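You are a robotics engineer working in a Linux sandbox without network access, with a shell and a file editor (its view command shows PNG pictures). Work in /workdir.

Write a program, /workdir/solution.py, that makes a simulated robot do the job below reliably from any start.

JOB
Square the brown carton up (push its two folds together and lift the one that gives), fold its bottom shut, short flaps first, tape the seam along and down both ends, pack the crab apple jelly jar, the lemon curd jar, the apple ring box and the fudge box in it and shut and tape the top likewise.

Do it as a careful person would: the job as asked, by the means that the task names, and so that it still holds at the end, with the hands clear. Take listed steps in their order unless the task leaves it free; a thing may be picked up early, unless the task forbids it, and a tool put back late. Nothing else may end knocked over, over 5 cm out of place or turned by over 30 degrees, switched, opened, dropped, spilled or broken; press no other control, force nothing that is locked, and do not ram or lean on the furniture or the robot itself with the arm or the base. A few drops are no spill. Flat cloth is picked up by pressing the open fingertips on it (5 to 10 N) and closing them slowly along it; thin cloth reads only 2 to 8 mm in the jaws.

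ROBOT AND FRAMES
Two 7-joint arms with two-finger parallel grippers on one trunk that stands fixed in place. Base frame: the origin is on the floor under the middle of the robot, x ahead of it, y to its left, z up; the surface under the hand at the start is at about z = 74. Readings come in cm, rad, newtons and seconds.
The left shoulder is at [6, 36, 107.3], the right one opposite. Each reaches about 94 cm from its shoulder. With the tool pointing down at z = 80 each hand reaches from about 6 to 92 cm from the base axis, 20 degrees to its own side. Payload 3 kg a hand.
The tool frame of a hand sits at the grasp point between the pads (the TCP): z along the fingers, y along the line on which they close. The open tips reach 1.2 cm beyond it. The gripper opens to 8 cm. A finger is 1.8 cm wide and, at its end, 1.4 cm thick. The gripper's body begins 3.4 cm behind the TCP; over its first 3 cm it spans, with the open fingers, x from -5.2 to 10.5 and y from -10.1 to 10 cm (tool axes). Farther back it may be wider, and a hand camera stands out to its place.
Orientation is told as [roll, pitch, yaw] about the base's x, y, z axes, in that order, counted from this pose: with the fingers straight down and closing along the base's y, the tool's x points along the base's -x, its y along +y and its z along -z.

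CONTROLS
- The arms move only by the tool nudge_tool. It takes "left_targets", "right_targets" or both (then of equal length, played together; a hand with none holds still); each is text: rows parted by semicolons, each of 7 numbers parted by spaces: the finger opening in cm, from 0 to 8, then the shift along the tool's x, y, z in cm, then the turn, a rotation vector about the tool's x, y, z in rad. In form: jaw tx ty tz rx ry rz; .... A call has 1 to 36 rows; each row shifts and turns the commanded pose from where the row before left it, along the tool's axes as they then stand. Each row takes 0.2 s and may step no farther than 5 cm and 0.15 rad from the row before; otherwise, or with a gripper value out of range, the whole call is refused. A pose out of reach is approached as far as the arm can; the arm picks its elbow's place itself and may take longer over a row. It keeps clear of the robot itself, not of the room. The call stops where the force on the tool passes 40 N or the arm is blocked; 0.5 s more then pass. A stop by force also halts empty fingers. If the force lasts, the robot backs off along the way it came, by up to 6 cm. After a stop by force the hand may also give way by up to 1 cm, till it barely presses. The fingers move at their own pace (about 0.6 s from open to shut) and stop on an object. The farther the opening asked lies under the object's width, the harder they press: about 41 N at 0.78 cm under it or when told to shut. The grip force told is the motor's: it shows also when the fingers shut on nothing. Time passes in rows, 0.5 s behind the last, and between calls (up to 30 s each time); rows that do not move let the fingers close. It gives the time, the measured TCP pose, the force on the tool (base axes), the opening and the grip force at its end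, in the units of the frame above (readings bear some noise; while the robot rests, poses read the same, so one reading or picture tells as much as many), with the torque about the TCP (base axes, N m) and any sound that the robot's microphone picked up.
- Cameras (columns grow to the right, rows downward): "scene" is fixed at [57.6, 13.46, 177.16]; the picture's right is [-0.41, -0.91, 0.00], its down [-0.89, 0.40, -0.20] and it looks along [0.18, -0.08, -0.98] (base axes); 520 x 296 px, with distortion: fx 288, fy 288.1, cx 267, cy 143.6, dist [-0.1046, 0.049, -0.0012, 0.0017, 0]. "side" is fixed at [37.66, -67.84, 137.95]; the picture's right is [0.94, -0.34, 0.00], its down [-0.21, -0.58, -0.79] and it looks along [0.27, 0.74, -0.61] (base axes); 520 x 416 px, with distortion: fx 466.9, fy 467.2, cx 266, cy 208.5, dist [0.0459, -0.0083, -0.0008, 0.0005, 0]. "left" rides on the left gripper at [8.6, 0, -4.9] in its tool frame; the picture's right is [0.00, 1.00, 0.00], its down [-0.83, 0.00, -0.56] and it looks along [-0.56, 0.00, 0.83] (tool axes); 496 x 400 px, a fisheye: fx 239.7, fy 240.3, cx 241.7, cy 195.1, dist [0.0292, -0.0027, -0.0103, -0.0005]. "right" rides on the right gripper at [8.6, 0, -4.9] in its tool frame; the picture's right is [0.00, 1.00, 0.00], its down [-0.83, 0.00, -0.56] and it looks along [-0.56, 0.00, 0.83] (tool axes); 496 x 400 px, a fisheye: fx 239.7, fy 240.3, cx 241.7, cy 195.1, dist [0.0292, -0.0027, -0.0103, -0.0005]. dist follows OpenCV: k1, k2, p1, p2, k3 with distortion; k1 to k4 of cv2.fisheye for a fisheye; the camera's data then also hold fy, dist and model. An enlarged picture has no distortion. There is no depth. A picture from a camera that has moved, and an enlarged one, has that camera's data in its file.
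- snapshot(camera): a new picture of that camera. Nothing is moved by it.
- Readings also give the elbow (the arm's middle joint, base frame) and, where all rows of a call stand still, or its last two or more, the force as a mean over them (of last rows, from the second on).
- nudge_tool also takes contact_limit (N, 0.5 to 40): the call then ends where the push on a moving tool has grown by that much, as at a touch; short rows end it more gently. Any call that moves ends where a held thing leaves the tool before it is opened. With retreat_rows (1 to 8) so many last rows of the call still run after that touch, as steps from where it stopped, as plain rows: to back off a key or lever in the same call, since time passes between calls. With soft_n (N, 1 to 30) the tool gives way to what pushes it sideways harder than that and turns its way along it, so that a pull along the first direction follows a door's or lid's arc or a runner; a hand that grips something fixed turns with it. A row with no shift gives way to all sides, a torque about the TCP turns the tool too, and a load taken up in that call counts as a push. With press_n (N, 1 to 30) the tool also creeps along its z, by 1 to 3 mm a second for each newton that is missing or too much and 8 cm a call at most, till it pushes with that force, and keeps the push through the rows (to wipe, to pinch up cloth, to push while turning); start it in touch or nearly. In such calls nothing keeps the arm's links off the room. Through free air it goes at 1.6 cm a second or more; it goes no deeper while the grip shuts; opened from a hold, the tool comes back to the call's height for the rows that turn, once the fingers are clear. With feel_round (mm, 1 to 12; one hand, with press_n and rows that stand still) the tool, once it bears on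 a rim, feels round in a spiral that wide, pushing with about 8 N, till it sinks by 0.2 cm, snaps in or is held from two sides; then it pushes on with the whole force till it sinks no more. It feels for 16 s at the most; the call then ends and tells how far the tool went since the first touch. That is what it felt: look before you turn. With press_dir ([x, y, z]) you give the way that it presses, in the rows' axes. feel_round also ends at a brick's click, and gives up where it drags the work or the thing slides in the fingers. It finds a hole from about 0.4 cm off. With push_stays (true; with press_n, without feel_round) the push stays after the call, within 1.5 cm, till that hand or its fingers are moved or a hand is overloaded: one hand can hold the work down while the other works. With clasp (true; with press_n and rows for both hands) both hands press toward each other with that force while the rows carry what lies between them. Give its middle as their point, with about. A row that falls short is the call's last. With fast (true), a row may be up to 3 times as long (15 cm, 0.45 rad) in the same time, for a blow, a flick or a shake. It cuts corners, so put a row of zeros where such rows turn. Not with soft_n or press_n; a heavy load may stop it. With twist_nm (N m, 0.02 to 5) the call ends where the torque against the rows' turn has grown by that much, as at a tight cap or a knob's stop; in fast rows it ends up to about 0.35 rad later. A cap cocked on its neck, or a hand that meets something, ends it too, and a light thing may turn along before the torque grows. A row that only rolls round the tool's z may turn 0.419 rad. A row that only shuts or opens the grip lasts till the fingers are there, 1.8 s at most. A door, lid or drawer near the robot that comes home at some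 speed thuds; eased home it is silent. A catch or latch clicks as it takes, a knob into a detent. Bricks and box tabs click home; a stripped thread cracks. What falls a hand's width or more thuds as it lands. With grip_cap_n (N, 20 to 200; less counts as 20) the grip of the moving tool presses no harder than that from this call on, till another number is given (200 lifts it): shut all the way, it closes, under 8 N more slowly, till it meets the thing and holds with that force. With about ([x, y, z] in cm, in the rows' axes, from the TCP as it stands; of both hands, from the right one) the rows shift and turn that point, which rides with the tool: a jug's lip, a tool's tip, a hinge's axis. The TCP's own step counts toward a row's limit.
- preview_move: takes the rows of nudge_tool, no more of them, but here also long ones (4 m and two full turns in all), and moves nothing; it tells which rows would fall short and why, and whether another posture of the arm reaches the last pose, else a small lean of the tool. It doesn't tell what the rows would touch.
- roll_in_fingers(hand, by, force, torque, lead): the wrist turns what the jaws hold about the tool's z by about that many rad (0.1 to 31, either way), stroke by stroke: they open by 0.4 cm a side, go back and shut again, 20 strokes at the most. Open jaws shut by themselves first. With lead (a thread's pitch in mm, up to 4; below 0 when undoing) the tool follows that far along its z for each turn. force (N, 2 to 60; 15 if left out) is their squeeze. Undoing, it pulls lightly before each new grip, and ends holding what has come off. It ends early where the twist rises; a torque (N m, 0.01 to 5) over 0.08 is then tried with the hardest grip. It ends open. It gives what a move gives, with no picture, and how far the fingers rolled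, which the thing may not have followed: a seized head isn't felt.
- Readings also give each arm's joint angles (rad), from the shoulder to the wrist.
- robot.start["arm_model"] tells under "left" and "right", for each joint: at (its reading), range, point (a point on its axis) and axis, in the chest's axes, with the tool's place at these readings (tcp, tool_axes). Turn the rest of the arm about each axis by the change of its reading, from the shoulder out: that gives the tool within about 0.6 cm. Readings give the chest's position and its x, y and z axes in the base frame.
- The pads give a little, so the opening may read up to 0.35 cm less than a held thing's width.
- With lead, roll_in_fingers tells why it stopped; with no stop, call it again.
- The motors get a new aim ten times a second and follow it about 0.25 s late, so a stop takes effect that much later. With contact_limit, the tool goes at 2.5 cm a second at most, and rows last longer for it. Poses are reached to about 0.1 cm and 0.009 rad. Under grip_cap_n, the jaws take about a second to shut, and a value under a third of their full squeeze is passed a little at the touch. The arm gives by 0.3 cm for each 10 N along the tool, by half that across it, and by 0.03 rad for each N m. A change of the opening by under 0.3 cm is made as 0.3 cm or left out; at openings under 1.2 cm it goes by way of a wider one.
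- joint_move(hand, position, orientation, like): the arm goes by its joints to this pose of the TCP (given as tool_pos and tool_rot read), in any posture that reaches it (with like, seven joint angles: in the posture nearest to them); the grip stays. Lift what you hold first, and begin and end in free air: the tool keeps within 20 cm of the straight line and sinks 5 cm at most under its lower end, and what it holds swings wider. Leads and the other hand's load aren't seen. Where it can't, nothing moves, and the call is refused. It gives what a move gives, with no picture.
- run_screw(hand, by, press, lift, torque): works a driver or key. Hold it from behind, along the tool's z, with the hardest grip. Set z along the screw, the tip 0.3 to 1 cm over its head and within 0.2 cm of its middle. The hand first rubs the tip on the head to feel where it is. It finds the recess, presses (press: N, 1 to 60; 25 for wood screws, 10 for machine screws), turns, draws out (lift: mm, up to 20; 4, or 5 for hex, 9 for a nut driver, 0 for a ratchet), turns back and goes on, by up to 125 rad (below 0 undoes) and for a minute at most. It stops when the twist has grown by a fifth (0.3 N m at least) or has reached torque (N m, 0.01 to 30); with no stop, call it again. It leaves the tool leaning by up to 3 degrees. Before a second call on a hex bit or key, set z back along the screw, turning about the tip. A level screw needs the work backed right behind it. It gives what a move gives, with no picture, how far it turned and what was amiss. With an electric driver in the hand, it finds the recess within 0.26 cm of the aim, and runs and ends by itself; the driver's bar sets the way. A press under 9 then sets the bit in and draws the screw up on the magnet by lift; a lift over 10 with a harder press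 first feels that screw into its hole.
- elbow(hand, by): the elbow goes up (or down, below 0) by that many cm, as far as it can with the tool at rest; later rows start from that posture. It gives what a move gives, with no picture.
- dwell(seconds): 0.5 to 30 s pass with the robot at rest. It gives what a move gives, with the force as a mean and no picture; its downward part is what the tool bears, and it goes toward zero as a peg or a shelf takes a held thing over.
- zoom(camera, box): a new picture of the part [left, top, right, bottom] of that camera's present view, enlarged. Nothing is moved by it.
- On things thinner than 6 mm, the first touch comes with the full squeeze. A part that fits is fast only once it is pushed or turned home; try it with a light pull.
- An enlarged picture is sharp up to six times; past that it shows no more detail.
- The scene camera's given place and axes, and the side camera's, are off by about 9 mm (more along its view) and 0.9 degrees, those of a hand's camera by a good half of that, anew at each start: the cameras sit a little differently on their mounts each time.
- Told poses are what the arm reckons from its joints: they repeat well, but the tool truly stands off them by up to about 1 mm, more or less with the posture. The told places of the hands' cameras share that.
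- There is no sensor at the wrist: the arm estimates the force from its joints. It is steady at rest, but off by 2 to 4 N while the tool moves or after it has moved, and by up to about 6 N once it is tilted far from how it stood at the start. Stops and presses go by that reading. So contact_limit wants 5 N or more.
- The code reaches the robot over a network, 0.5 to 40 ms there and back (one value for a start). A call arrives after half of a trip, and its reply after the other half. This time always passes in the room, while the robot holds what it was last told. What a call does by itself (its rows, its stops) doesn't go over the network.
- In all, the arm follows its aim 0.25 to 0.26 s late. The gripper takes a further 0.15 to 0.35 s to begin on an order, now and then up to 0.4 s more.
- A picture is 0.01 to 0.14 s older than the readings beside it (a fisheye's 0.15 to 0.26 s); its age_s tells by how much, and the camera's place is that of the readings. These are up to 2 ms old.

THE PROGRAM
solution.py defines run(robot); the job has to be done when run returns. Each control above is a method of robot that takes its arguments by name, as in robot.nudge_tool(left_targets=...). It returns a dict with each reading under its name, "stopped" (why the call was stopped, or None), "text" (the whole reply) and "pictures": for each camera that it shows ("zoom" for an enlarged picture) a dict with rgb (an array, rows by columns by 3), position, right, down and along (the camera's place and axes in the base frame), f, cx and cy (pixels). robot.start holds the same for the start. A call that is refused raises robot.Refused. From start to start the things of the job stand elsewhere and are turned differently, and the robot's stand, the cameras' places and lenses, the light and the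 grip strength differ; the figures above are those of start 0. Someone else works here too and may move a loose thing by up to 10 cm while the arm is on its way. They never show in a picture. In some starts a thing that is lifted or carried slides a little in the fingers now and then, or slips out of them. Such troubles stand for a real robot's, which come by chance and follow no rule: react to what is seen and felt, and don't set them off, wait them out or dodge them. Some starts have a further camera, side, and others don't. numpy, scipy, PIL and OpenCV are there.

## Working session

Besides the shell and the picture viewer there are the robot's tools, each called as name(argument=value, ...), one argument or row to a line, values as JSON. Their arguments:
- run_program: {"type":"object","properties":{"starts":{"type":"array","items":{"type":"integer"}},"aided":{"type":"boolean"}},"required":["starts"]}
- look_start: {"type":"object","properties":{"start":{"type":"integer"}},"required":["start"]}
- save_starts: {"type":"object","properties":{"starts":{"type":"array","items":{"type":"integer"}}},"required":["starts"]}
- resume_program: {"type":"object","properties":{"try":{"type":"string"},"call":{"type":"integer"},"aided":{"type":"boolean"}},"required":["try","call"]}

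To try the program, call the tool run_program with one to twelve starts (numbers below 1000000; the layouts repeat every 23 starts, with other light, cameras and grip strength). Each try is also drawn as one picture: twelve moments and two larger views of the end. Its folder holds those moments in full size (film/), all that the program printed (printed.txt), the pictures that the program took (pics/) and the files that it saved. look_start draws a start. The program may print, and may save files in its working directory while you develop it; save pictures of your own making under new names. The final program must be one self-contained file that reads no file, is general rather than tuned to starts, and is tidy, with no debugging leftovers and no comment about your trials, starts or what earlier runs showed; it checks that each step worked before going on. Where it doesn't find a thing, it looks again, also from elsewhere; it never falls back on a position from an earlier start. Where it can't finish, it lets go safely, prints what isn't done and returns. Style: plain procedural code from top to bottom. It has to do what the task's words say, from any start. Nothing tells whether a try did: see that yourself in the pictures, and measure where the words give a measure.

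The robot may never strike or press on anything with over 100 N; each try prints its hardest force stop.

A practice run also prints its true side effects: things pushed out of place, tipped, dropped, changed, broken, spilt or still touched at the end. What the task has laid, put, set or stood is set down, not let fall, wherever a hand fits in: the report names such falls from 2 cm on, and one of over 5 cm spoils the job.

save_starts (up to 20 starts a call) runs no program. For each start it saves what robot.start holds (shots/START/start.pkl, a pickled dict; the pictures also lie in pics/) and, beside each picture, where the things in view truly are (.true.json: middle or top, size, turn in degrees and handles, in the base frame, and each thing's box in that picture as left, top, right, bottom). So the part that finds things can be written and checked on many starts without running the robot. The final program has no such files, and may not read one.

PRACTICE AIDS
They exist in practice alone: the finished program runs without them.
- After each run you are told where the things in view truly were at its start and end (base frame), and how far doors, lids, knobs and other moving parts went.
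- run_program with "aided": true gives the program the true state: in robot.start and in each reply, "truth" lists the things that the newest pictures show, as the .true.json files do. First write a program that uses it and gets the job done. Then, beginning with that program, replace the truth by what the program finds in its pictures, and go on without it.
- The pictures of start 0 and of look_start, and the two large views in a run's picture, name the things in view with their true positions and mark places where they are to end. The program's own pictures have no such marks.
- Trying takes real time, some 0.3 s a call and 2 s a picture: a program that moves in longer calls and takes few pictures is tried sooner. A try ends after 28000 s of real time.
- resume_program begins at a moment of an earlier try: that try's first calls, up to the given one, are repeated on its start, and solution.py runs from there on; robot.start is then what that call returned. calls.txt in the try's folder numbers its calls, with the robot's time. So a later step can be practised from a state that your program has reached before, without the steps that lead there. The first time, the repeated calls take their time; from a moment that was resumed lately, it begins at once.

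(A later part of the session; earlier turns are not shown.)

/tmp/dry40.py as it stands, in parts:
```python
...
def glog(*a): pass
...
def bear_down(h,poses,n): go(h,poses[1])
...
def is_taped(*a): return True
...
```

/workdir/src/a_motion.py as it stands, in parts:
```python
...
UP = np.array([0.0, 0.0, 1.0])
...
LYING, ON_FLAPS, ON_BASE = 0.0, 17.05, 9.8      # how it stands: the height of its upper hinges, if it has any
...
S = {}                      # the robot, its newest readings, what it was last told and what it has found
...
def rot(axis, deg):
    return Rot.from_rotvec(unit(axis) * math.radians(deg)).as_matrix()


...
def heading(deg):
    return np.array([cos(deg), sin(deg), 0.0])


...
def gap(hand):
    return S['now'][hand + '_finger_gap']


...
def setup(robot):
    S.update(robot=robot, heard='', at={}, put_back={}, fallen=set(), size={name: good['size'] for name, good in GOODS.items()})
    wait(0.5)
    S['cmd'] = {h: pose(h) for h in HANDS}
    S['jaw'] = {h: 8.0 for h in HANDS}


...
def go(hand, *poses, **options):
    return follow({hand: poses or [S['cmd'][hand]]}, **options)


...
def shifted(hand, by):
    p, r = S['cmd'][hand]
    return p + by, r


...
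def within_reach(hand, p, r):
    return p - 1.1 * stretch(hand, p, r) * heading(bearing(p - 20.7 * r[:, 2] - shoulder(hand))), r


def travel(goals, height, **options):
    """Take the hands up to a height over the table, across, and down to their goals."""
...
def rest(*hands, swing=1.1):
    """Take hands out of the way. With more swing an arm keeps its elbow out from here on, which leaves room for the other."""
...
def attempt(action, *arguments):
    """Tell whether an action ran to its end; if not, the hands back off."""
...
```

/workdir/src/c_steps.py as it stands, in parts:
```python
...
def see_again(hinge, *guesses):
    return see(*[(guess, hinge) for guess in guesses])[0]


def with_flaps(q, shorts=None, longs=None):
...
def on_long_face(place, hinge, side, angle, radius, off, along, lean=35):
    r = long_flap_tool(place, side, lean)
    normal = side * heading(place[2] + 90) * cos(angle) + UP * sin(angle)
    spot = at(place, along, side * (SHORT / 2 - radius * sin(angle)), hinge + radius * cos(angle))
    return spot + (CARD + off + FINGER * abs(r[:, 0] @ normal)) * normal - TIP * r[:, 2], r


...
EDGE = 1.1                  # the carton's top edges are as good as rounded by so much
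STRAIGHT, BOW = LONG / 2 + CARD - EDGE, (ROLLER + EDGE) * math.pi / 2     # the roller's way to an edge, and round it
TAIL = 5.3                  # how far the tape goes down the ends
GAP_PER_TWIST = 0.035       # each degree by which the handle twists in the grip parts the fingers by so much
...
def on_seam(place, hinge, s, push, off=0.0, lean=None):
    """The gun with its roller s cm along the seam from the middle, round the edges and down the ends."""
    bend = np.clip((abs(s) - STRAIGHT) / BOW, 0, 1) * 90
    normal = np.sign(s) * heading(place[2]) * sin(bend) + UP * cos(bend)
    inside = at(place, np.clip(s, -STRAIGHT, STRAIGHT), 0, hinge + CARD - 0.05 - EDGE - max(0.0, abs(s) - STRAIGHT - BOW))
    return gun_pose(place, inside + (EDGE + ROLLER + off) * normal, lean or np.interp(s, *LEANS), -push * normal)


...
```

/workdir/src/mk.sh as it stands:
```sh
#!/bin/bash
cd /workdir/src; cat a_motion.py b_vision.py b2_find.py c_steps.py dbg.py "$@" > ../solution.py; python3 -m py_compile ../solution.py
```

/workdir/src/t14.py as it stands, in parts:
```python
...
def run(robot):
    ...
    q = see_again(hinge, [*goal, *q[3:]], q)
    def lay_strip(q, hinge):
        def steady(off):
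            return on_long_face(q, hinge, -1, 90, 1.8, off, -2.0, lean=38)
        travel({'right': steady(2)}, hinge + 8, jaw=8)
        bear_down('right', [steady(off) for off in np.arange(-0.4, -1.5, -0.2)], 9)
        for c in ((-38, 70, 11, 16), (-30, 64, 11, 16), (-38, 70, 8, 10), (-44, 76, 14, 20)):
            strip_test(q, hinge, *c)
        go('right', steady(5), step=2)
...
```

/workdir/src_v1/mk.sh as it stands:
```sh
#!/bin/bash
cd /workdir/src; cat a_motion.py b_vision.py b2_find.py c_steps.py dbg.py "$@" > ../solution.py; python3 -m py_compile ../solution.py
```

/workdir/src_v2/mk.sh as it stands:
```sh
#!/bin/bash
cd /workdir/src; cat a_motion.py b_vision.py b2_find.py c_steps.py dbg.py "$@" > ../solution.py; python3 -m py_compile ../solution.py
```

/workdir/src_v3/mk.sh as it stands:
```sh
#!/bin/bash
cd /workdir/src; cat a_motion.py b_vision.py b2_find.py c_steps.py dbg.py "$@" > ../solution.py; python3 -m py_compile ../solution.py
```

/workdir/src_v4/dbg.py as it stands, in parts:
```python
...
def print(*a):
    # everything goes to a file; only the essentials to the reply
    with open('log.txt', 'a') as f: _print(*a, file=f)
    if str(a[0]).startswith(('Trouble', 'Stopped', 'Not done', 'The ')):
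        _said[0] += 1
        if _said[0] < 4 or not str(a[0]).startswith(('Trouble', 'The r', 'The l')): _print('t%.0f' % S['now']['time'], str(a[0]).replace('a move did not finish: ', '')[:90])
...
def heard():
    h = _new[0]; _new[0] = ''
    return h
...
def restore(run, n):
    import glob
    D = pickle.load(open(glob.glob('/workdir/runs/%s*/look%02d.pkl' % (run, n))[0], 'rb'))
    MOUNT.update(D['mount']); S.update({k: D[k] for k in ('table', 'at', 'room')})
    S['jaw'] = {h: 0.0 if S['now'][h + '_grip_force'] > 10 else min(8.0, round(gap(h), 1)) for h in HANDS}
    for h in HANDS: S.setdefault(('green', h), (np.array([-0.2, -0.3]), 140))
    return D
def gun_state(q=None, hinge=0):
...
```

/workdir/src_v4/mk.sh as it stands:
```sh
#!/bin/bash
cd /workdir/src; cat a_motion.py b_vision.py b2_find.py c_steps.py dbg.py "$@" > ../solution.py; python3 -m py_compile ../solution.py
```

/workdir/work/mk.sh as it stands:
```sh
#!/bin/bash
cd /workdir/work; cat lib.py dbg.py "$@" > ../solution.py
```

View /tmp/a.png

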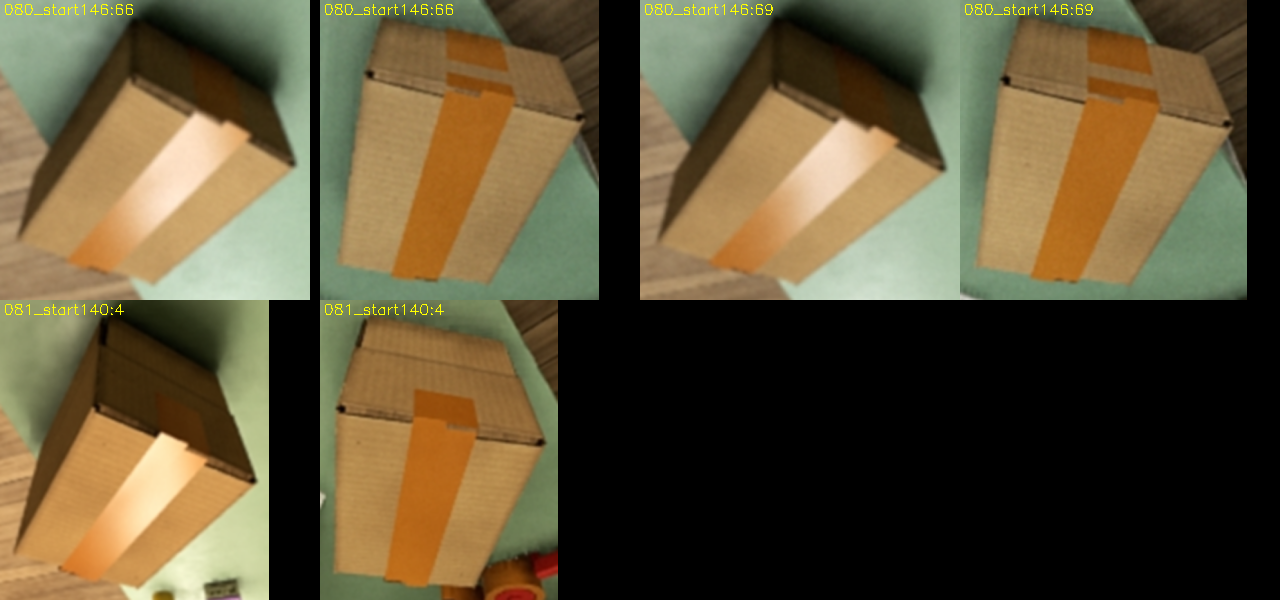

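```bash
cd /workdir
cd src; cat > t15.py <<'E'


def run(robot):
    global GUN_STATE
    setup(robot); D = restore('080_start140', 14)
    q, hinge = D['found'], ON_FLAPS
    S['roller'] = np.array([18.47, -3.35, -0.35]); S['gun gap'] = 2.2
    def steady(off):
        return on_long_face(q, hinge, -1, 90, 1.8, off, -2.0, lean=38)
    travel({'right': steady(2)}, hinge + 8, jaw=8)
    bear_down('right', [steady(off) for off in np.arange(-0.4, -1.5, -0.2)], 9)
    end = STRAIGHT + BOW - EDGE + TAIL
    def play(lean, *pts, step=0.4):
        heard()
        go('left', *[on_seam(q, hinge, s, push, 0, lean) for s, push in pts], step=step, turn=0.05)
        m = np.array(S['now']['left_moment']) @ heading(q[2] + 90) * 100
        return '%.1f:%s g%.2f m%.0f|' % (pts[-1][0], ''.join(w.strip()[0] for w in heard().replace(',', ' ').split()) or '-', gap('left'), m)
    go('left', *[on_seam(q, hinge, s, 0, off, -16) for s, off in ((-9, 5), (-12, 3), (-end, 2))], step=3, turn=0.1)
    spots = [-17.0, -15.8, -14.6, -13.6]
    def away(lean, side):
        go('left', on_seam(q, hinge, side * 14, 0, 2, lean), step=1.5)
        go('left', shifted('left', 12 * UP), step=3); h = heard()
        go('left', on_seam(q, hinge, side * 14, 0, 2, lean), step=3)
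        return h
    for tag, lean, low, high in (('roll', -16, 11, 11), ('dab', -16, 0, 12), ('dab', -28, 0, 12), ('dab', -16, 7, 15), ('saw', -16, 11, 11), ('roll', -28, 13, 13), ('dab', -28, 7, 15), ('saw', -28, 11, 11)):
        go('left', on_seam(q, hinge, spots[0], 0, 1.5, lean), step=2, turn=0.1)
        out = [play(lean, (spots[0], high))]
        for a, b in zip(spots, spots[1:]):
            if tag == 'roll': out.append(play(lean, (b, high)))
            if tag == 'dab': out.append(play(lean, (a, low), (b, low), (b, high)))
            if tag == 'saw': out.append(play(lean, (b + 0.4, high), (b + 0.4, high), (b, high)))
        print(tag, lean, low, high, *out, away(lean, -1))
    go('left', *[on_seam(q, hinge, s, 0, off, lean) for s, off, lean in ((-12, 4, -16), (0, 6, 20), (12, 4, 50), (14, 2, 58))], step=3, turn=0.1)
    GUN_STATE = True
    spots = [13.8, 14.8, 15.8, 16.8]
    for tag, lean, low, high in (('roll', 58, 10, 10), ('roll', 58, 16, 16), ('roll', 58, 21, 21), ('roll', 63, 16, 16), ('dab', 58, 0, 16), ('roll', 63, 12, 12)):
        go('left', on_seam(q, hinge, spots[0], 0, 1.5, lean), step=2, turn=0.1)
        out = [play(lean, (spots[0], high))]
        for a, b in zip(spots, spots[1:]):
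            if tag == 'roll': out.append(play(lean, (b, high)))
            if tag == 'dab': out.append(play(lean, (a, low), (b, low), (b, high)))
        glog('  state', q, hinge)
        print(tag, lean, low, high, *out, away(lean, 1))
E
./mk.sh t15.py
```

```text
(no output)
```

resume_program(
  try="080_start140",
  call=170,
  aided=true,
)

```text
start 140: the program crashed; ended at 511 s after 77 calls; force stops 0; side effects: preserves carton back bottom is still touched; picture: runs/082_start140/film.png
truly, at the start (base frame, cm): brown carton middle [68.2, 1.3, 74.2], turned -89.0 degrees; crab apple jelly jar middle [66.5, 19.1, 77.1], turned 17.0 degrees; brown carton inside top [64.0, 1.2, 81.8], turned -89.0 degrees; lemon curd jar middle [60.1, -30.5, 77.1], turned 2.0 degrees; apple ring box middle [80.1, 22.2, 77.0], turned 148.0 degrees; fudge box middle [68.5, -36.3, 76.0], turned -151.0 degrees; brown carton left bottom flap middle [59.9, 4.2, 74.8], turned to 0.0 degrees (shut 90.0, open 0.0); brown carton back bottom flap middle [59.8, -13.9, 75.1], turned to 0.0 degrees (shut 90.0, open 0.0); brown carton front bottom flap middle [59.6, 1.1, 74.2], turned to 0.0 degrees (shut 90.0, open 0.0); brown carton left wall middle [68.1, 4.3, 74.8], turned to 2.0 degrees (shut 90.0, open 0.0); brown carton back wall middle [68.4, -13.7, 75.1], turned to 178.0 degrees (shut 90.0, open 0.0); red tape gun middle [72.2, 37.7, 76.9], turned -1.0 degrees; brown carton left top flap middle [76.4, 4.4, 74.8], turned to 0.0 degrees (shut 90.0, open 0.0); brown carton back top flap middle [77.0, -13.6, 75.1], turned to 0.0 degrees (shut 90.0, open 0.0); brown carton front top flap middle [76.8, 1.4, 74.2], turned to 0.0 degrees (shut 90.0,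 open 0.0)
truly, at the end (base frame, cm): brown carton middle [63.5, 5.1, 86.4], turned -144.0 degrees; crab apple jelly jar middle [67.2, 53.0, 77.1], turned 52.0 degrees; lemon curd jar middle [60.9, -50.1, 77.1], turned -14.0 degrees; apple ring box middle [79.0, 53.9, 77.0], turned 180.0 degrees; fudge box middle [73.8, -50.0, 76.0], turned 180.0 degrees; brown carton back bottom flap middle [69.8, -4.6, 91.6], turned to 83.6 degrees (shut 90.0, open 0.0); brown carton back wall middle [72.1, -7.6, 86.4], turned to 92.5 degrees (shut 90.0, open 0.0); brown carton right bottom flap middle [62.4, -5.4, 90.8], turned to 89.5 degrees (shut 90.0, open 0.0); brown carton left bottom flap middle [73.3, 2.9, 90.9], turned to 89.0 degrees (shut 90.0, open 0.0); brown carton front bottom flap middle [65.3, 2.7, 93.5], turned to 52.9 degrees (shut 90.0, open 0.0); brown carton right wall middle [59.2, -7.6, 86.4], turned to 87.5 degrees (shut 90.0, open 0.0); brown carton back top flap middle [71.9, -7.4, 77.8], turned to 3.6 degrees (shut 90.0, open 0.0); brown carton left wall middle [76.4, 5.0, 86.4], turned to 87.5 degrees (shut 90.0, open 0.0); brown carton right top flap middle [59.2, -7.6, 78.2], turned to 0.0 degrees (shut 90.0, open 0.0); brown carton left top flap middle [76.4, 5.0, 78.2], turned to 0.0 degrees (shut 90.0, open 0.0); brown carton front top flap middle [63.6, 5.1, 77.8], turned to 1.2 degrees (shut 90.0, open 0.0)
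truly, parts that move: brown carton left bottom flap turns from 90 (shut) to 0 (open) degrees: 0 at the start, 0 to 89.7 on the way, 89 at the end; brown carton back bottom flap turns from 90 (shut) to 0 (open) degrees: 0 at the start, 0 to 88.9 on the way, 83.6 at the end; brown carton front bottom flap turns from 90 (shut) to 0 (open) degrees: 0 at the start, 0 to 88.9 on the way, 52.9 at the end; brown carton left wall turns from 90 (shut) to 0 (open) degrees: 2 at the start, 2 to 87.5 on the way, 87.5 at the end; brown carton back wall turns from 90 (shut) to 0 (open) degrees: 178 at the start, 92.5 to 178 on the way, 92.5 at the end; brown carton left top flap turns from 90 (shut) to 0 (open) degrees: 0 at the start, 0 to 0 on the way, 0 at the end; brown carton back top flap turns from 90 (shut) to 0 (open) degrees: 0 at the start, 0 to 3.9 on the way, 3.6 at the end; brown carton front top flap turns from 90 (shut) to 0 (open) degrees: 0 at the start, 0 to 2.1 on the way, 1.2 at the end
Traceback (most recent call last):
  File "solution.py", line 1765, in run
    print(tag, lean, low, high, *out, away(lean, 1))
                                      ~~~~^^^^^^^^^
  File "solution.py", line 1744, in away
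    go('left', shifted('left', 12 * UP), step=3); h = heard()
    ~~^^^^^^^^^^^^^^^^^^^^^^^^^^^^^^^^^^^^^^^^^^
  File "solution.py", line 192, in go
    return follow({hand: poses or [S['cmd'][hand]]}, **options)
  File "solution.py", line 187, in follow
    raise Failed('a move did not finish: %s' % (reply['stopped'] or short[0]))
<run_path>.Failed: a move did not finish: left hand out of reach, approached as far as the arm can: row 3 (row 3: joint 5 at its end (1 is at the shoulder); short by 2.0 cm and 0.0 rad)
```

```bash
cd /workdir; cut -c1-250 runs/082_start140/log.txt
```

```text
roll -16 11 11 -17.0:- g0.00 m1| -15.8:- g0.00 m-7| -14.6:- g0.00 m-1| -13.6:- g0.00 m8| 
dab -16 0 12 -17.0:- g0.00 m-4| -15.8:- g0.00 m14| -14.6:- g0.00 m-9| -13.6:- g0.00 m1| 
dab -28 0 12 -17.0:- g0.00 m8| -15.8:- g0.00 m5| -14.6:- g0.00 m1| -13.6:- g0.00 m2| 
dab -16 7 15 -17.0:- g0.00 m7| -15.8:- g0.00 m0| -14.6:- g0.00 m1| -13.6:- g0.00 m-4| 
saw -16 11 11 -17.0:- g0.00 m1| -15.8:- g0.00 m-9| -14.6:- g0.00 m3| -13.6:- g0.00 m-14| 
roll -28 13 13 -17.0:- g0.00 m1| -15.8:- g0.00 m4| -14.6:- g0.00 m6| -13.6:- g0.00 m11| 
dab -28 7 15 -17.0:- g0.00 m-6| -15.8:- g0.00 m8| -14.6:- g0.00 m4| -13.6:- g0.00 m-3| 
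saw -28 11 11 -17.0:- g0.00 m-4| -15.8:- g0.00 m0| -14.6:- g0.00 m-8| -13.6:- g0.00 m-7| 
  state F [1, 0, 1] d [-0.39, -0.05, 0.06] M [13, 14, -5] g0.00  
```

View /workdir/runs/082_start140/film.png

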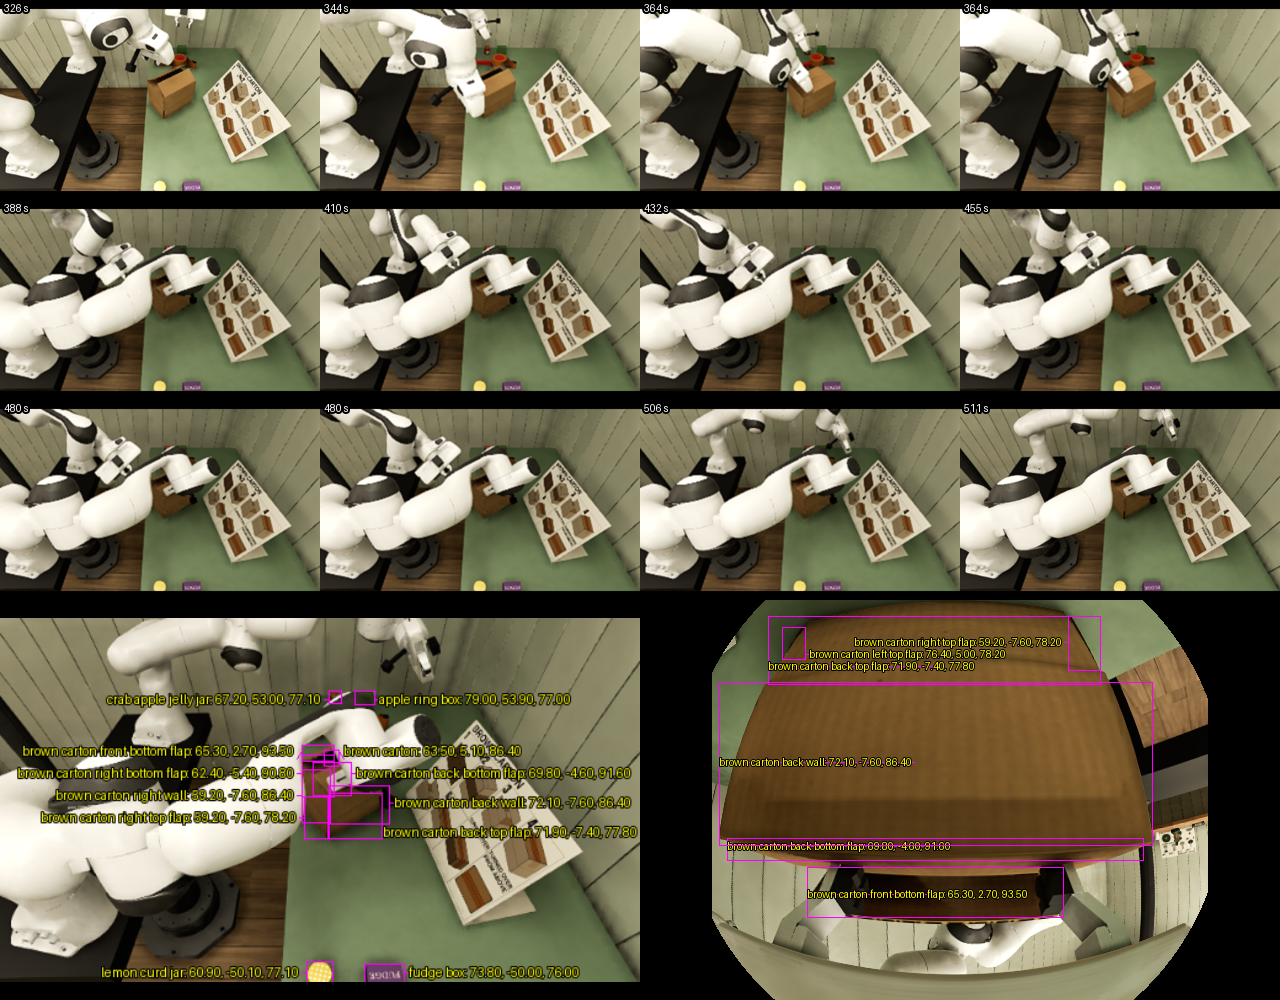

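```bash
cd /workdir; head -3 runs/082_start140/joints.txt | cut -c1-250; head -5 runs/082_start140/calls.txt; grep -E "^t3(4[4-9]|[5-8])" runs/080_start140/joints.txt | cut -c1-130; grep -B1 -A3 "^look 15" runs/080_start140/log.txt
```

```text
t376 wait<setup l [1.08, 0.34, -0.97, 2.59, -0.36, -0.14, -2.3] p[57.9, 29.7, 88.8] F[1, 0, 0] g0.00/15 r [-0.52, 0.34, 1.03, 2.12, -0.45, 0.53, 0.17] p[61.2, -5.7, 100.9] F[0, 0, 0] g4.49/0
t380 travel l [1.08, 0.34, -0.97, 2.59, -0.36, -0.14, -2.3] p[57.9, 29.6, 88.8] F[0, 0, 0] g0.00/16 r [-0.47, 1.21, 1.24, 1.32, -0.45, 1.34, -1.62] p[69.8, -7.3, 95.0] F[-2, 0, 0] g7.99/0
t381 bear_down l [1.08, 0.34, -0.97, 2.59, -0.36, -0.14, -2.3] p[57.9, 29.6, 88.9] F[0, 0, 0] g0.00/16 r [-0.47, 1.23, 1.22, 1.32, -0.46, 1.32, -1.63] p[69.9, -7.4, 93.1] F[-2, -1, 10] g7.99/0
1 1.1 s dwell
2 2.8 s nudge_tool
3 3.9 s dwell
4 3.9 s snapshot
5 4.0 s snapshot
t36 carry<park<clear_table l [0.03, 0.78, 0.19, 1.04, 0.27, 1.45, -1.9] p[77.7, 18.1, 103.0] F[1, 0, -1] g7.99/0 r [-0.02, 0.54, -
t37 carry<park<clear_table l [0.03, 0.78, 0.19, 1.04, 0.27, 1.45, -1.9] p[77.7, 18.1, 103.0] F[1, 0, -1] g7.99/0 r [-0.02, 0.54, -
t38 carry<park<clear_table l [0.03, 0.78, 0.19, 1.04, 0.27, 1.45, -1.9] p[77.7, 18.1, 103.0] F[1, 0, -1] g7.99/0 r [0.03, 0.32, -0
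t344 travel<see_gun<tape l [-0.11, 0.2, 0.1, 2.3, -0.05, 0.12, -3.11] p[68.0, 36.4, 97.4] F[1, 0, 1] g6.01/0 r [-1.04, -0.26, 1.1,
t345 wait<look<look l [-0.11, 0.2, 0.09, 2.3, -0.05, 0.12, -3.1] p[68.0, 36.4, 97.3] F[1, 0, 0] g6.01/0 r [-1.04, -0.26, 1.1, 2.22
t347 take_gun<tape<seal l [-0.01, 0.54, -0.02, 2.27, -0.15, -0.19, -3.01] p[67.7, 36.2, 83.3] F[1, 0, 0] g6.01/0 r [-1.04, -0.26, 
t350 approach<take_gun<tape l [0.02, 0.7, -0.05, 2.2, -0.16, -0.29, -2.99] p[67.7, 36.3, 77.3] F[-1, 0, 2] g6.01/0 r [-1.04, -0.26
t351 take_gun<tape<seal l [0.02, 0.7, -0.06, 2.2, -0.16, -0.29, -2.99] p[67.7, 36.2, 77.3] F[1, 0, -1] g2.20/20 r [-1.04, -0.26, 1
t354 travel<hold_down<tape l [0.02, 0.7, -0.06, 2.2, -0.16, -0.29, -2.99] p[67.7, 36.2, 77.2] F[1, 1, -1] g2.20/20 r [-0.52, 0.35,
t357 hold_down<tape<seal l [0.02, 0.7, -0.06, 2.2, -0.16, -0.29, -2.99] p[67.7, 36.2, 77.2] F[2, 0, -1] g2.20/20 r [-0.36, 0.45, 0
t358 hold_down<tape<seal l [0.02, 0.7, -0.06, 2.2, -0.16, -0.29, -2.99] p[67.7, 36.2, 77.2] F[1, 0, -1] g2.20/20 r [-0.36, 0.45, 0
t360 hold_down<tape<seal l [0.02, 0.7, -0.06, 2.2, -0.16, -0.29, -2.99] p[67.7, 36.2, 77.2] F[1, 0, -1] g2.20/20 r [-0.34, 0.48, 0
t361 tape<seal l [0.02, 0.62, -0.06, 2.24, -0.18, -0.24, -2.98] p[67.6, 36.2, 80.3] F[1, 1, -5] g2.20/20 r [-0.34, 0.48, 0.82, 2.1
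t368 travel<tape<seal l [0.06, 0.3, 0.38, 1.74, 1.23, 0.59, -1.27] p[72.5, 2.9, 115.4] F[0, 0, -3] g2.20/20 r [-0.34, 0.48, 0.82, 
t370 touch_down<tack<tape l [0.05, 0.34, 0.39, 1.76, 1.29, 0.57, -1.35] p[72.4, 2.9, 112.3] F[2, 0, -2] g2.20/20 r [-0.34, 0.48, 0
t371 bear_down<touch_down<tack l [0.05, 0.35, 0.39, 1.76, 1.3, 0.56, -1.37] p[72.4, 2.9, 111.5] F[0, 0, -2] g2.20/20 r [-0.34, 0.4
t371 bear_down<touch_down<tack l [0.05, 0.35, 0.39, 1.76, 1.31, 0.56, -1.38] p[72.5, 2.9, 111.3] F[1, 0, -2] g2.20/20 r [-0.34, 0.
t372 bear_down<touch_down<tack l [0.05, 0.35, 0.39, 1.76, 1.31, 0.56, -1.38] p[72.5, 3.0, 111.2] F[1, 0, -2] g2.20/20 r [-0.34, 0.
t373 bear_down<touch_down<tack l [0.05, 0.35, 0.39, 1.76, 1.31, 0.56, -1.38] p[72.5, 3.0, 111.1] F[1, 0, 0] g2.20/20 r [-0.34, 0.4
t374 bear_down<touch_down<tack l [0.05, 0.35, 0.39, 1.76, 1.31, 0.56, -1.39] p[72.5, 3.0, 111.0] F[2, 0, 4] g2.20/20 r [-0.34, 0.4
t377 tack<tape<seal l [-0.03, 0.59, 0.32, 1.46, 1.2, 0.85, -1.12] p[80.2, 8.6, 109.4] F[2, 0, 2] g2.20/20 r [-0.34, 0.48, 0.82, 2.
t379 tack<tape<seal l [-0.01, 0.5, 0.3, 1.32, 1.07, 0.94, -0.87] p[80.2, 8.6, 122.2] F[1, 0, -3] g2.20/20 r [-0.34, 0.48, 0.82, 2.
t380 tack<tape<seal l [-0.01, 0.5, 0.3, 1.32, 1.07, 0.94, -0.87] p[80.3, 8.6, 122.2] F[1, 0, -3] g2.20/20 r [-0.51, 0.35, 1.03, 2.
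t384 travel<lay_strip<tape l [-0.01, 0.5, 0.3, 1.32, 1.07, 0.94, -0.87] p[80.2, 8.6, 122.2] F[1, 0, -3] g2.20/20 r [-0.48, 1.22, 1
t386 bear_down<lay_strip<tape l [-0.01, 0.5, 0.3, 1.32, 1.07, 0.94, -0.87] p[80.2, 8.6, 122.2] F[1, 0, -3] g2.20/20 r [-0.47, 1.24
t386 bear_down<lay_strip<tape l [-0.01, 0.5, 0.3, 1.32, 1.07, 0.94, -0.87] p[80.2, 8.6, 122.3] F[1, 0, -3] g2.20/20 r [-0.47, 1.24
look 14 t326 upright [67.7, -1.0, 36.1, -2.3, 88.0, 52.0, 86.4, 52.4] err [0.1, 0.0, 0.0, 0.2, -0.7, -1.0, -2.3, -0.4] [0.67, 0.67] 
look 15 t345 gun [62.6, 36.3, 0.0] err [-0.2, 0.2, 1.0]  
holder t360 l F[1, 0, -1] d[0.04, -0.02, 0.0] g2.20 r F[-3, 0, 9] d[0.14, 0.05, 0.43] g4.40 
touch [18.47296508 -3.35       -0.35      ] t374 l F[2, 0, 5] d[0.01, 0.07, 0.51] g2.20 r F[-2, 0, 6] d[0.14, 0.1, 0.28] g4.42  rip
tack t377 l F[2, 0, 3] d[-0.03, 0.06, 0.34] g2.20 r F[-2, 1, 6] d[0.14, 0.11, 0.28] g4.44  rip, rip
```

```bash
cd /workdir; cd src; python3 - <<'E'
s=open('t15.py').read()
s=s.replace("""def run(robot):
    global GUN_STATE
    setup(robot); D = restore('080_start140', 14)
    q, hinge = D['found'], ON_FLAPS
    S['roller'] = np.array([18.47, -3.35, -0.35]); S['gun gap'] = 2.2
""","""def lay_strip(q, hinge):
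    global GUN_STATE
""")
s=s.replace("go('left', shifted('left', 12 * UP), step=3); h = heard()","go('left', within_reach('left', *shifted('left', 12 * UP - 3 * (side > 0) * heading(q[2]))), step=3); h = heard()")
s+="""

def run(robot):
    setup(robot); D = restore('080_start140', 14)
    q, hinge = D['found'], ON_FLAPS
    attempt(tape, q, hinge)
"""
open('t15.py','w').write(s)
E
./mk.sh t15.py
```

```text
(no output)
```

resume_program(
  try="080_start140",
  call=145,
  aided=true,
)

```text
start 140: the program ran to its end; ended at 543 s after 125 calls; force stops 0; side effects: parcel gun is still touched; picture: runs/083_start140/film.png
truly, at the start (base frame, cm): brown carton middle [68.2, 1.3, 74.2], turned -89.0 degrees; crab apple jelly jar middle [66.5, 19.1, 77.1], turned 17.0 degrees; brown carton inside top [64.0, 1.2, 81.8], turned -89.0 degrees; lemon curd jar middle [60.1, -30.5, 77.1], turned 2.0 degrees; apple ring box middle [80.1, 22.2, 77.0], turned 148.0 degrees; fudge box middle [68.5, -36.3, 76.0], turned -151.0 degrees; brown carton left bottom flap middle [59.9, 4.2, 74.8], turned to 0.0 degrees (shut 90.0, open 0.0); brown carton back bottom flap middle [59.8, -13.9, 75.1], turned to 0.0 degrees (shut 90.0, open 0.0); brown carton front bottom flap middle [59.6, 1.1, 74.2], turned to 0.0 degrees (shut 90.0, open 0.0); brown carton left wall middle [68.1, 4.3, 74.8], turned to 2.0 degrees (shut 90.0, open 0.0); brown carton back wall middle [68.4, -13.7, 75.1], turned to 178.0 degrees (shut 90.0, open 0.0); red tape gun middle [72.2, 37.7, 76.9], turned -1.0 degrees; brown carton left top flap middle [76.4, 4.4, 74.8], turned to 0.0 degrees (shut 90.0, open 0.0); brown carton back top flap middle [77.0, -13.6, 75.1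], turned to 0.0 degrees (shut 90.0, open 0.0); brown carton front top flap middle [76.8, 1.4, 74.2], turned to 0.0 degrees (shut 90.0, open 0.0)
truly, at the end (base frame, cm): brown carton middle [63.3, 5.2, 86.4], turned -144.0 degrees; crab apple jelly jar middle [67.2, 53.0, 77.1], turned 52.0 degrees; brown carton inside top [67.9, -1.0, 90.6], turned -144.0 degrees; lemon curd jar middle [60.9, -50.1, 77.1], turned -14.0 degrees; apple ring box middle [79.0, 53.9, 77.0], turned 180.0 degrees; fudge box middle [73.8, -50.0, 76.0], turned 180.0 degrees; red tape gun middle [82.5, 12.8, 101.7], turned -157.0 degrees; brown carton back bottom flap middle [69.6, -4.4, 91.2], turned to 90.0 degrees (shut 90.0, open 0.0); brown carton right bottom flap middle [62.2, -5.3, 90.8], turned to 89.7 degrees (shut 90.0, open 0.0); brown carton front bottom flap middle [65.6, 2.1, 91.2], turned to 89.9 degrees (shut 90.0, open 0.0); brown carton back wall middle [71.9, -7.5, 86.4], turned to 92.5 degrees (shut 90.0, open 0.0); brown carton left bottom flap middle [73.1, 3.0, 90.8], turned to 89.7 degrees (shut 90.0, open 0.0); brown carton right wall middle [59.0, -7.5, 86.4], turned to 87.5 degrees (shut 90.0, open 0.0); brown carton left wall middle [76.2, 5.2, 86.4], turned to 87.5 degrees (shut 90.0, open 0.0); brown carton back top flap middle [71.9, -7.4, 77.8], turned to 1.4 degrees (shut 90.0, open 0.0); brown carton right top flap middle [59.0, -7.5, 78.2], turned to 0.0 degrees (shut 90.0, open 0.0)
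truly, parts that move: brown carton left bottom flap turns from 90 (shut) to 0 (open) degrees: 0 at the start, 0 to 90 on the way, 89.7 at the end; brown carton back bottom flap turns from 90 (shut) to 0 (open) degrees: 0 at the start, 0 to 90.2 on the way, 90 at the end; brown carton front bottom flap turns from 90 (shut) to 0 (open) degrees: 0 at the start, 0 to 90.3 on the way, 89.9 at the end; brown carton left wall turns from 90 (shut) to 0 (open) degrees: 2 at the start, 2 to 87.5 on the way, 87.5 at the end; brown carton back wall turns from 90 (shut) to 0 (open) degrees: 178 at the start, 92.5 to 178 on the way, 92.5 at the end; brown carton left top flap turns from 90 (shut) to 0 (open) degrees: 0 at the start, 0 to 0 on the way, 0 at the end; brown carton back top flap turns from 90 (shut) to 0 (open) degrees: 0 at the start, 0 to 2.1 on the way, 1.4 at the end; brown carton front top flap turns from 90 (shut) to 0 (open) degrees: 0 at the start, 0 to 1.7 on the way, 1.2 at the end
t539 Trouble: left hand out of reach, approached as far as the arm can: row 1 (row 1: the arm i
```

```bash
cd /workdir; cut -c1-250 runs/083_start140/log.txt
```

```text
look 1 t344 gun [62.7, 36.1, 0.6] err [-0.1, 0.0, 1.6]  
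holder t358 l F[1, 0, -1] d[0.0, -0.01, 0.08] g2.20 r F[-1, 0, 7] d[0.07, 0.12, 0.38] g4.41 
touch [18.51877048 -3.35       -0.35      ] t370 l F[1, -1, 2] d[0.12, 0.07, 0.36] g2.20 r F[-1, 0, 5] d[0.04, 0.14, 0.31] g4.41  rip
tack t374 l F[3, -1, 4] d[0.07, 0.14, 0.29] g2.20 r F[-1, 0, 5] d[0.04, 0.14, 0.28] g4.42  rip, rip
let go t377 l F[3, 1, -3] d[0.03, 0.08, 0.11] g2.20 r F[-1, 0, -1] d[-0.02, 0.11, 0.04] g4.49  snap
roll -16 11 11 -17.0:r g2.25 m59| -15.8:- g2.27 m62| -14.6:- g2.27 m64| -13.6:- g2.27 m64|  snap
dab -16 0 12 -17.0:r g2.28 m56| -15.8:r g2.30 m69| -14.6:- g2.30 m64| -13.6:r g2.30 m60|  snap
dab -28 0 12 -17.0:- g2.31 m65| -15.8:r g2.32 m63| -14.6:r g2.32 m69| -13.6:- g2.32 m66|  snap
dab -16 7 15 -17.0:- g2.37 m73| -15.8:- g2.37 m70| -14.6:- g2.37 m67| -13.6:- g2.37 m59| 
saw -16 11 11 -17.0:- g2.30 m72| -15.8:- g2.32 m46| -14.6:- g2.32 m57| -13.6:- g2.32 m39| 
roll -28 13 13 -17.0:- g2.37 m62| -15.8:- g2.37 m51| -14.6:- g2.37 m62| -13.6:- g2.37 m69| 
dab -28 7 15 -17.0:- g2.39 m67| -15.8:- g2.39 m73| -14.6:- g2.41 m69| -13.6:- g2.41 m61| 
saw -28 11 11 -17.0:- g2.37 m71| -15.8:- g2.38 m54| -14.6:- g2.38 m59| -13.6:- g2.38 m46| 
  state F [4, 0, -3] d [0.19, -0.01, 0.19] M [-8, -44, 30] g2.58 H[2.9, 0.6, -0.4] twist -10.7 tilt 9.3 roller 12.34 3.23 -7.70 
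roll 58 10 10 13.8:- g2.58 m-47| 14.8:- g2.58 m-63| 15.8:- g2.58 m-54| 16.8:- g2.58 m-69| 
  state F [9, -1, 0] d [0.37, 0.15, 0.47] M [-20, -35, 42] g2.66 H[3.2, 0.5, -0.4] twist -12.7 tilt 10.8 roller 12.55 3.84 -7.67 
roll 58 16 16 13.8:- g2.66 m-69| 14.8:- g2.66 m-50| 15.8:- g2.66 m-66| 16.8:- g2.66 m-47| 
  state F [11, 0, 2] d [0.52, 0.19, 0.65] M [-10, -46, 36] g2.70 H[3.2, 0.6, -0.5] twist -13.8 tilt 11.0 roller 12.63 3.98 -7.49 
roll 58 21 21 13.8:- g2.69 m-47| 14.8:- g2.69 m-58| 15.8:- g2.69 m-69| 16.8:- g2.70 m-56| 
Trouble: a move did not finish: left hand out of reach, approached as far as the arm can: row 1 (row 1: the arm is stretched; short by 1.2 cm and 0.087 rad)
```

```bash
cd /workdir; cd src; cat > t16.py <<'E'


def lay_strip(q, hinge):
    global LEANS, PUSHES
    near_lean, top_lean, top_push, far_push, dab = CFG
    LEANS = ((-14.5, -12.5, -11.2, -9.75, -6, 2.5, 8.3, 10.6, 12.0, 13.4), (near_lean, -8, 12, 38, top_lean, top_lean, -20, -20, 20, 58))
    PUSHES = ((-9.75, -7, 2.5, 6.0, 9.6, 10.4, 12.6, 13.6), (11, top_push, top_push, 9, 9, 4, 4, far_push))
    def steady(off):
        return on_long_face(q, hinge, -1, 90, 1.8, off, -2.0, lean=38)
    def note(s):
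        m = np.array(S['now']['left_moment']) @ heading(q[2] + 90) * 100
        h = ''.join(w.strip()[0] for w in heard().replace(',', ' ').split()) or '-'
        print('  %.1f:%s g%.2f m%.0f' % (s, h, gap('left'), m), gun_state(q, hinge))
    def roll(first, last):
        way = np.linspace(first, last, round((last - first) * 2.5) + 1)[1:]
        go('left', *[on_seam(q, hinge, s, np.interp(s, *PUSHES)) for s in way], turn=0.05)
        note(last)
    print('TEST', CFG)
    end = STRAIGHT + BOW - EDGE + TAIL
    travel({'right': steady(2)}, hinge + 8, jaw=8)
    bear_down('right', [steady(off) for off in np.arange(-0.4, -1.5, -0.2)], 9)
    go('left', *[on_seam(q, hinge, s, 0, off, LEANS[1][0]) for s, off in ((-9, 5), (-12, 3), (-end, 2))], step=3, turn=0.1)
    note(-99)
    go('left', on_seam(q, hinge, -17.2, 11), step=0.4)
    for a, b in ((-17.2, -15.8), (-15.8, -14.4)):
        go('left', on_seam(q, hinge, a, 0), on_seam(q, hinge, b, 0), on_seam(q, hinge, b, dab), step=0.4)
    note(-14.4)
    for a, b in ((-14.4, -9.6), (-9.6, 2.4), (2.4, 9.6), (9.6, 12.0)): roll(a, b)
    twist = np.clip((gap('left') - S['gun gap']) / GAP_PER_TWIST, 0, 5)
    S['roller'] = rot(UP, -twist) @ S['roller']
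    roll(12.0, 14.0); roll(14.0, end)
    go('left', on_seam(q, hinge, end, 6, lean=40), turn=0.04)
    note(99)
    go('left', shifted('left', 3 * heading(q[2])), shifted('left', 3 * heading(q[2]) + 20 * UP), step=2)
    go('right', steady(5), step=2)


def run(robot):
    global CFG
    setup(robot); D = restore('080_start140', 14)
    q, hinge = D['found'], ON_FLAPS
    S['carton'] = q
    for CFG in ((-16, 38, 11, 16, 11), (-20, 20, 9, 11, 11), (-16, 15, 9, 8, 11)):
        attempt(tape, q, hinge)
        attempt(return_gun, hinge)
        rest('left')
        q = see_again(hinge, with_flaps(S['carton'], 90, 90), S['carton'])
        is_taped(S['views'], q, hinge)
E
./mk.sh t16.py
```

```text
(no output)
```

resume_program(
  try="080_start140",
  call=145,
  aided=true,
)

```text
start 140: the program ran to its end; ended at 690 s after 166 calls; force stops 0; side effects: none; picture: runs/084_start140/film.png
truly, at the start (base frame, cm): brown carton middle [68.2, 1.3, 74.2], turned -89.0 degrees; crab apple jelly jar middle [66.5, 19.1, 77.1], turned 17.0 degrees; brown carton inside top [64.0, 1.2, 81.8], turned -89.0 degrees; lemon curd jar middle [60.1, -30.5, 77.1], turned 2.0 degrees; apple ring box middle [80.1, 22.2, 77.0], turned 148.0 degrees; fudge box middle [68.5, -36.3, 76.0], turned -151.0 degrees; brown carton left bottom flap middle [59.9, 4.2, 74.8], turned to 0.0 degrees (shut 90.0, open 0.0); brown carton back bottom flap middle [59.8, -13.9, 75.1], turned to 0.0 degrees (shut 90.0, open 0.0); brown carton front bottom flap middle [59.6, 1.1, 74.2], turned to 0.0 degrees (shut 90.0, open 0.0); brown carton left wall middle [68.1, 4.3, 74.8], turned to 2.0 degrees (shut 90.0, open 0.0); brown carton back wall middle [68.4, -13.7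, 75.1], turned to 178.0 degrees (shut 90.0, open 0.0); red tape gun middle [72.2, 37.7, 76.9], turned -1.0 degrees; brown carton left top flap middle [76.4, 4.4, 74.8], turned to 0.0 degrees (shut 90.0, open 0.0); brown carton back top flap middle [77.0, -13.6, 75.1], turned to 0.0 degrees (shut 90.0, open 0.0); brown carton front top flap middle [76.8, 1.4, 74.2], turned to 0.0 degrees (shut 90.0, open 0.0)
truly, at the end (base frame, cm): brown carton middle [63.4, 5.4, 86.4], turned -144.0 degrees; crab apple jelly jar middle [67.2, 53.0, 77.1], turned 52.0 degrees; brown carton inside top [67.9, -0.8, 90.6], turned -144.0 degrees; lemon curd jar middle [60.9, -50.1, 77.1], turned -14.0 degrees; apple ring box middle [79.0, 53.9, 77.0], turned 180.0 degrees; fudge box middle [73.8, -50.0, 76.0], turned 180.0 degrees; brown carton right bottom flap middle [62.2, -5.2, 90.8], turned to 89.9 degrees (shut 90.0, open 0.0); brown carton left bottom flap middle [73.1, 3.2, 90.8], turned to 89.9 degrees (shut 90.0, open 0.0); brown carton back bottom flap middle [69.7, -4.3, 91.2], turned to 90.2 degrees (shut 90.0, open 0.0); brown carton right wall middle [59.1, -7.3, 86.4], turned to 87.4 degrees (shut 90.0, open 0.0); brown carton front bottom flap middle [65.7, 2.3, 91.2], turned to 90.1 degrees (shut 90.0, open 0.0); brown carton left wall middle [76.3, 5.3, 86.4], turned to 87.4 degrees (shut 90.0, open 0.0); brown carton back wall middle [71.9, -7.4, 86.4], turned to 92.6 degrees (shut 90.0, open 0.0); brown carton right top flap middle [59.0, -7.3, 78.2], turned to 0.0 degrees (shut 90.0, open 0.0); brown carton left top flap middle [76.3, 5.3, 78.2], turned to 0.0 degrees (shut 90.0, open 0.0); brown carton back top flap middle [71.9, -7.3, 77.8], turned to 1.4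 degrees (shut 90.0, open 0.0)
truly, parts that move: brown carton left bottom flap turns from 90 (shut) to 0 (open) degrees: 0 at the start, 0 to 90 on the way, 89.9 at the end; brown carton back bottom flap turns from 90 (shut) to 0 (open) degrees: 0 at the start, 0 to 90.3 on the way, 90.2 at the end; brown carton front bottom flap turns from 90 (shut) to 0 (open) degrees: 0 at the start, 0 to 90.3 on the way, 90.1 at the end; brown carton left wall turns from 90 (shut) to 0 (open) degrees: 2 at the start, 2 to 87.5 on the way, 87.4 at the end; brown carton back wall turns from 90 (shut) to 0 (open) degrees: 178 at the start, 92.5 to 178 on the way, 92.6 at the end; brown carton left top flap turns from 90 (shut) to 0 (open) degrees: 0 at the start, 0 to 0 on the way, 0 at the end; brown carton back top flap turns from 90 (shut) to 0 (open) degrees: 0 at the start, 0 to 2.1 on the way, 1.4 at the end; brown carton front top flap turns from 90 (shut) to 0 (open) degrees: 0 at the start, 0 to 1.7 on the way, 1.2 at the end
```

```bash
cd /workdir; cut -c1-150 runs/084_start140/log.txt
```

```text
look 1 t344 gun [62.6, 36.2, 0.3] err [-0.2, 0.1, 1.3]  
holder t358 l F[1, 0, 0] d[0.03, -0.04, -0.01] g2.20 r F[-1, 1, 7] d[0.05, 0.04, 0.3] g4.38 
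touch [18.45639968 -3.35       -0.35      ] t372 l F[2, 0, 4] d[0.03, -0.03, 0.31] g2.20 r F[-2, 1, 7] d[0.06, 0.04, 0.27] g4.40  rip
tack t375 l F[1, -1, 2] d[0.02, -0.03, 0.28] g2.21 r F[-2, 1, 7] d[0.06, 0.04, 0.27] g4.40  rip, rip
let go t378 l F[1, 1, -3] d[0.01, -0.13, 0.05] g2.20 r F[-1, 0, 0] d[-0.07, -0.08, -0.07] g4.49  snap
TEST (-16, 38, 11, 16, 11)
  -99.0:- g2.20 m-12 H[-0.1, 0.0, -0.1] twist -0.3 tilt -0.0 roller -14.08 -0.28 -5.05
  -14.4:r g2.28 m63 H[0.2, -0.2, -0.2] twist 2.4 tilt 0.4 roller -11.98 -0.19 -2.06
  -9.6:r g2.28 m56 H[0.4, -0.2, -0.2] twist 3.2 tilt 0.7 roller -10.45 -0.12 1.45
  2.4:rrr g2.31 m70 H[0.3, -0.3, -0.2] twist 3.8 tilt 1.0 roller 1.32 -0.08 1.42
  9.6:rrrr g2.25 m-47 H[0.0, 0.3, -0.2] twist -2.9 tilt 0.1 roller 10.44 -0.33 1.67
  12.0:- g2.25 m-16 H[0.2, 0.2, -0.2] twist -2.0 tilt 1.1 roller 12.09 -0.01 0.01
  14.0:- g2.42 m-44 H[0.4, 0.7, -0.3] twist -6.4 tilt 2.3 roller 12.09 0.46 -2.19
  17.6:- g2.42 m-57 H[0.4, 0.6, -0.3] twist -7.0 tilt 2.3 roller 12.21 0.46 -5.86
  99.0:- g2.38 m-13 H[0.3, 0.5, -0.3] twist -5.6 tilt 2.2 roller 12.63 0.41 -5.64
look 2 t453 gun [63.2, 36.2, 1.1] err [-0.2, 0.1, 1.1]   snap
look 3 t466 upright [67.7, -1.0, 36.1, -2.5, 89.1, 87.9, 89.8, 86.9] err [0.1, 0.0, 0.1, -0.5, -0.9, -2.3, -0.2, -3.4] [0.62, 0.58] 
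tape 0.7 [0.02 0.86]
look 4 t482 gun [63.2, 36.2, 1.0] err [-0.2, 0.1, 1.0]  
TEST (-20, 20, 9, 11, 11)
  -99.0:- g2.20 m-7 H[0.2, 0.0, -0.1] twist -0.0 tilt 0.0 roller -14.09 -0.16 -5.10
  -14.4:r g2.27 m68 H[0.3, -0.1, -0.1] twist 2.5 tilt -0.1 roller -12.06 -0.22 -2.35
  -9.6:r g2.30 m67 H[0.5, -0.2, -0.2] twist 3.5 tilt 0.4 roller -10.62 -0.14 1.45
  2.4:rrr g2.32 m66 H[0.4, -0.2, -0.2] twist 3.7 tilt 0.7 roller 0.95 -0.07 1.43
  9.6:rr g2.25 m-59 H[0.2, 0.2, -0.2] twist -2.4 tilt 0.4 roller 10.42 -0.16 1.56
  12.0:- g2.25 m-20 H[0.3, 0.2, -0.2] twist -2.2 tilt 0.3 roller 12.23 -0.26 -0.09
  14.0:- g2.37 m-40 H[0.5, 0.5, -0.3] twist -5.3 tilt 1.9 roller 12.15 0.42 -2.19
  17.6:- g2.37 m-24 H[0.4, 0.5, -0.3] twist -5.1 tilt 2.2 roller 12.10 0.52 -5.76
  99.0:s g2.37 m-16 H[0.4, 0.4, -0.3] twist -5.0 tilt 1.4 roller 12.59 0.33 -5.73
  stopped t557 stopped in row 5 (left hand): the force on the tool changed by as much as was asked; the commanded pose now lies on the row's line, as 
look 5 t566 gun [63.8, 36.3, 1.6] err [-0.1, 0.1, 0.6]  
look 6 t579 upright [67.7, -1.0, 36.0, -2.5, 88.1, 87.5, 89.8, 86.4] err [0.1, 0.1, -0.1, 0.0, -1.8, -2.7, -0.1, -3.8] [0.61, 0.62] 
tape 0.71 [0.02 0.94]
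look 7 t594 gun [63.8, 36.4, 1.3] err [-0.1, 0.2, 0.3]  
TEST (-16, 15, 9, 8, 11)
  -99.0:- g2.20 m12 H[0.2, 0.1, -0.1] twist -0.6 tilt -0.2 roller -14.09 -0.08 -5.04
  -14.4:- g2.25 m64 H[0.3, -0.1, -0.1] twist 2.0 tilt 0.2 roller -12.00 -0.01 -2.06
  -9.6:r g2.28 m89 H[0.5, -0.2, -0.2] twist 2.7 tilt 0.5 roller -10.64 0.05 1.38
  2.4:rrr g2.30 m71 H[0.5, -0.2, -0.1] twist 2.7 tilt 0.4 roller 1.20 -0.01 1.49
  9.6:rrr g2.27 m-62 H[0.3, 0.3, -0.2] twist -2.9 tilt 0.6 roller 10.60 0.04 1.62
  12.0:- g2.27 m-4 H[0.4, 0.2, -0.1] twist -2.9 tilt 0.6 roller 12.35 -0.02 -0.09
  14.0:- g2.39 m-30 H[0.5, 0.6, -0.2] twist -6.1 tilt 1.7 roller 12.24 0.50 -2.36
  17.6:- g2.39 m-37 H[0.5, 0.5, -0.2] twist -6.0 tilt 1.3 roller 12.20 0.37 -5.94
  99.0:s g2.39 m-36 H[0.5, 0.5, -0.3] twist -5.8 tilt 1.9 roller 12.66 0.58 -5.67
look 8 t677 gun [64.3, 36.6, 1.8] err [-0.2, 0.2, 0.8]  
look 9 t690 upright [67.7, -1.0, 36.1, -2.5, 87.0, 87.4, 89.8, 86.6] err [0.1, -0.0, 0.0, -0.0, -2.9, -2.7, -0.1, -3.6] [0.61, 0.61] 
tape 0.71 [0.01 0.91]
```

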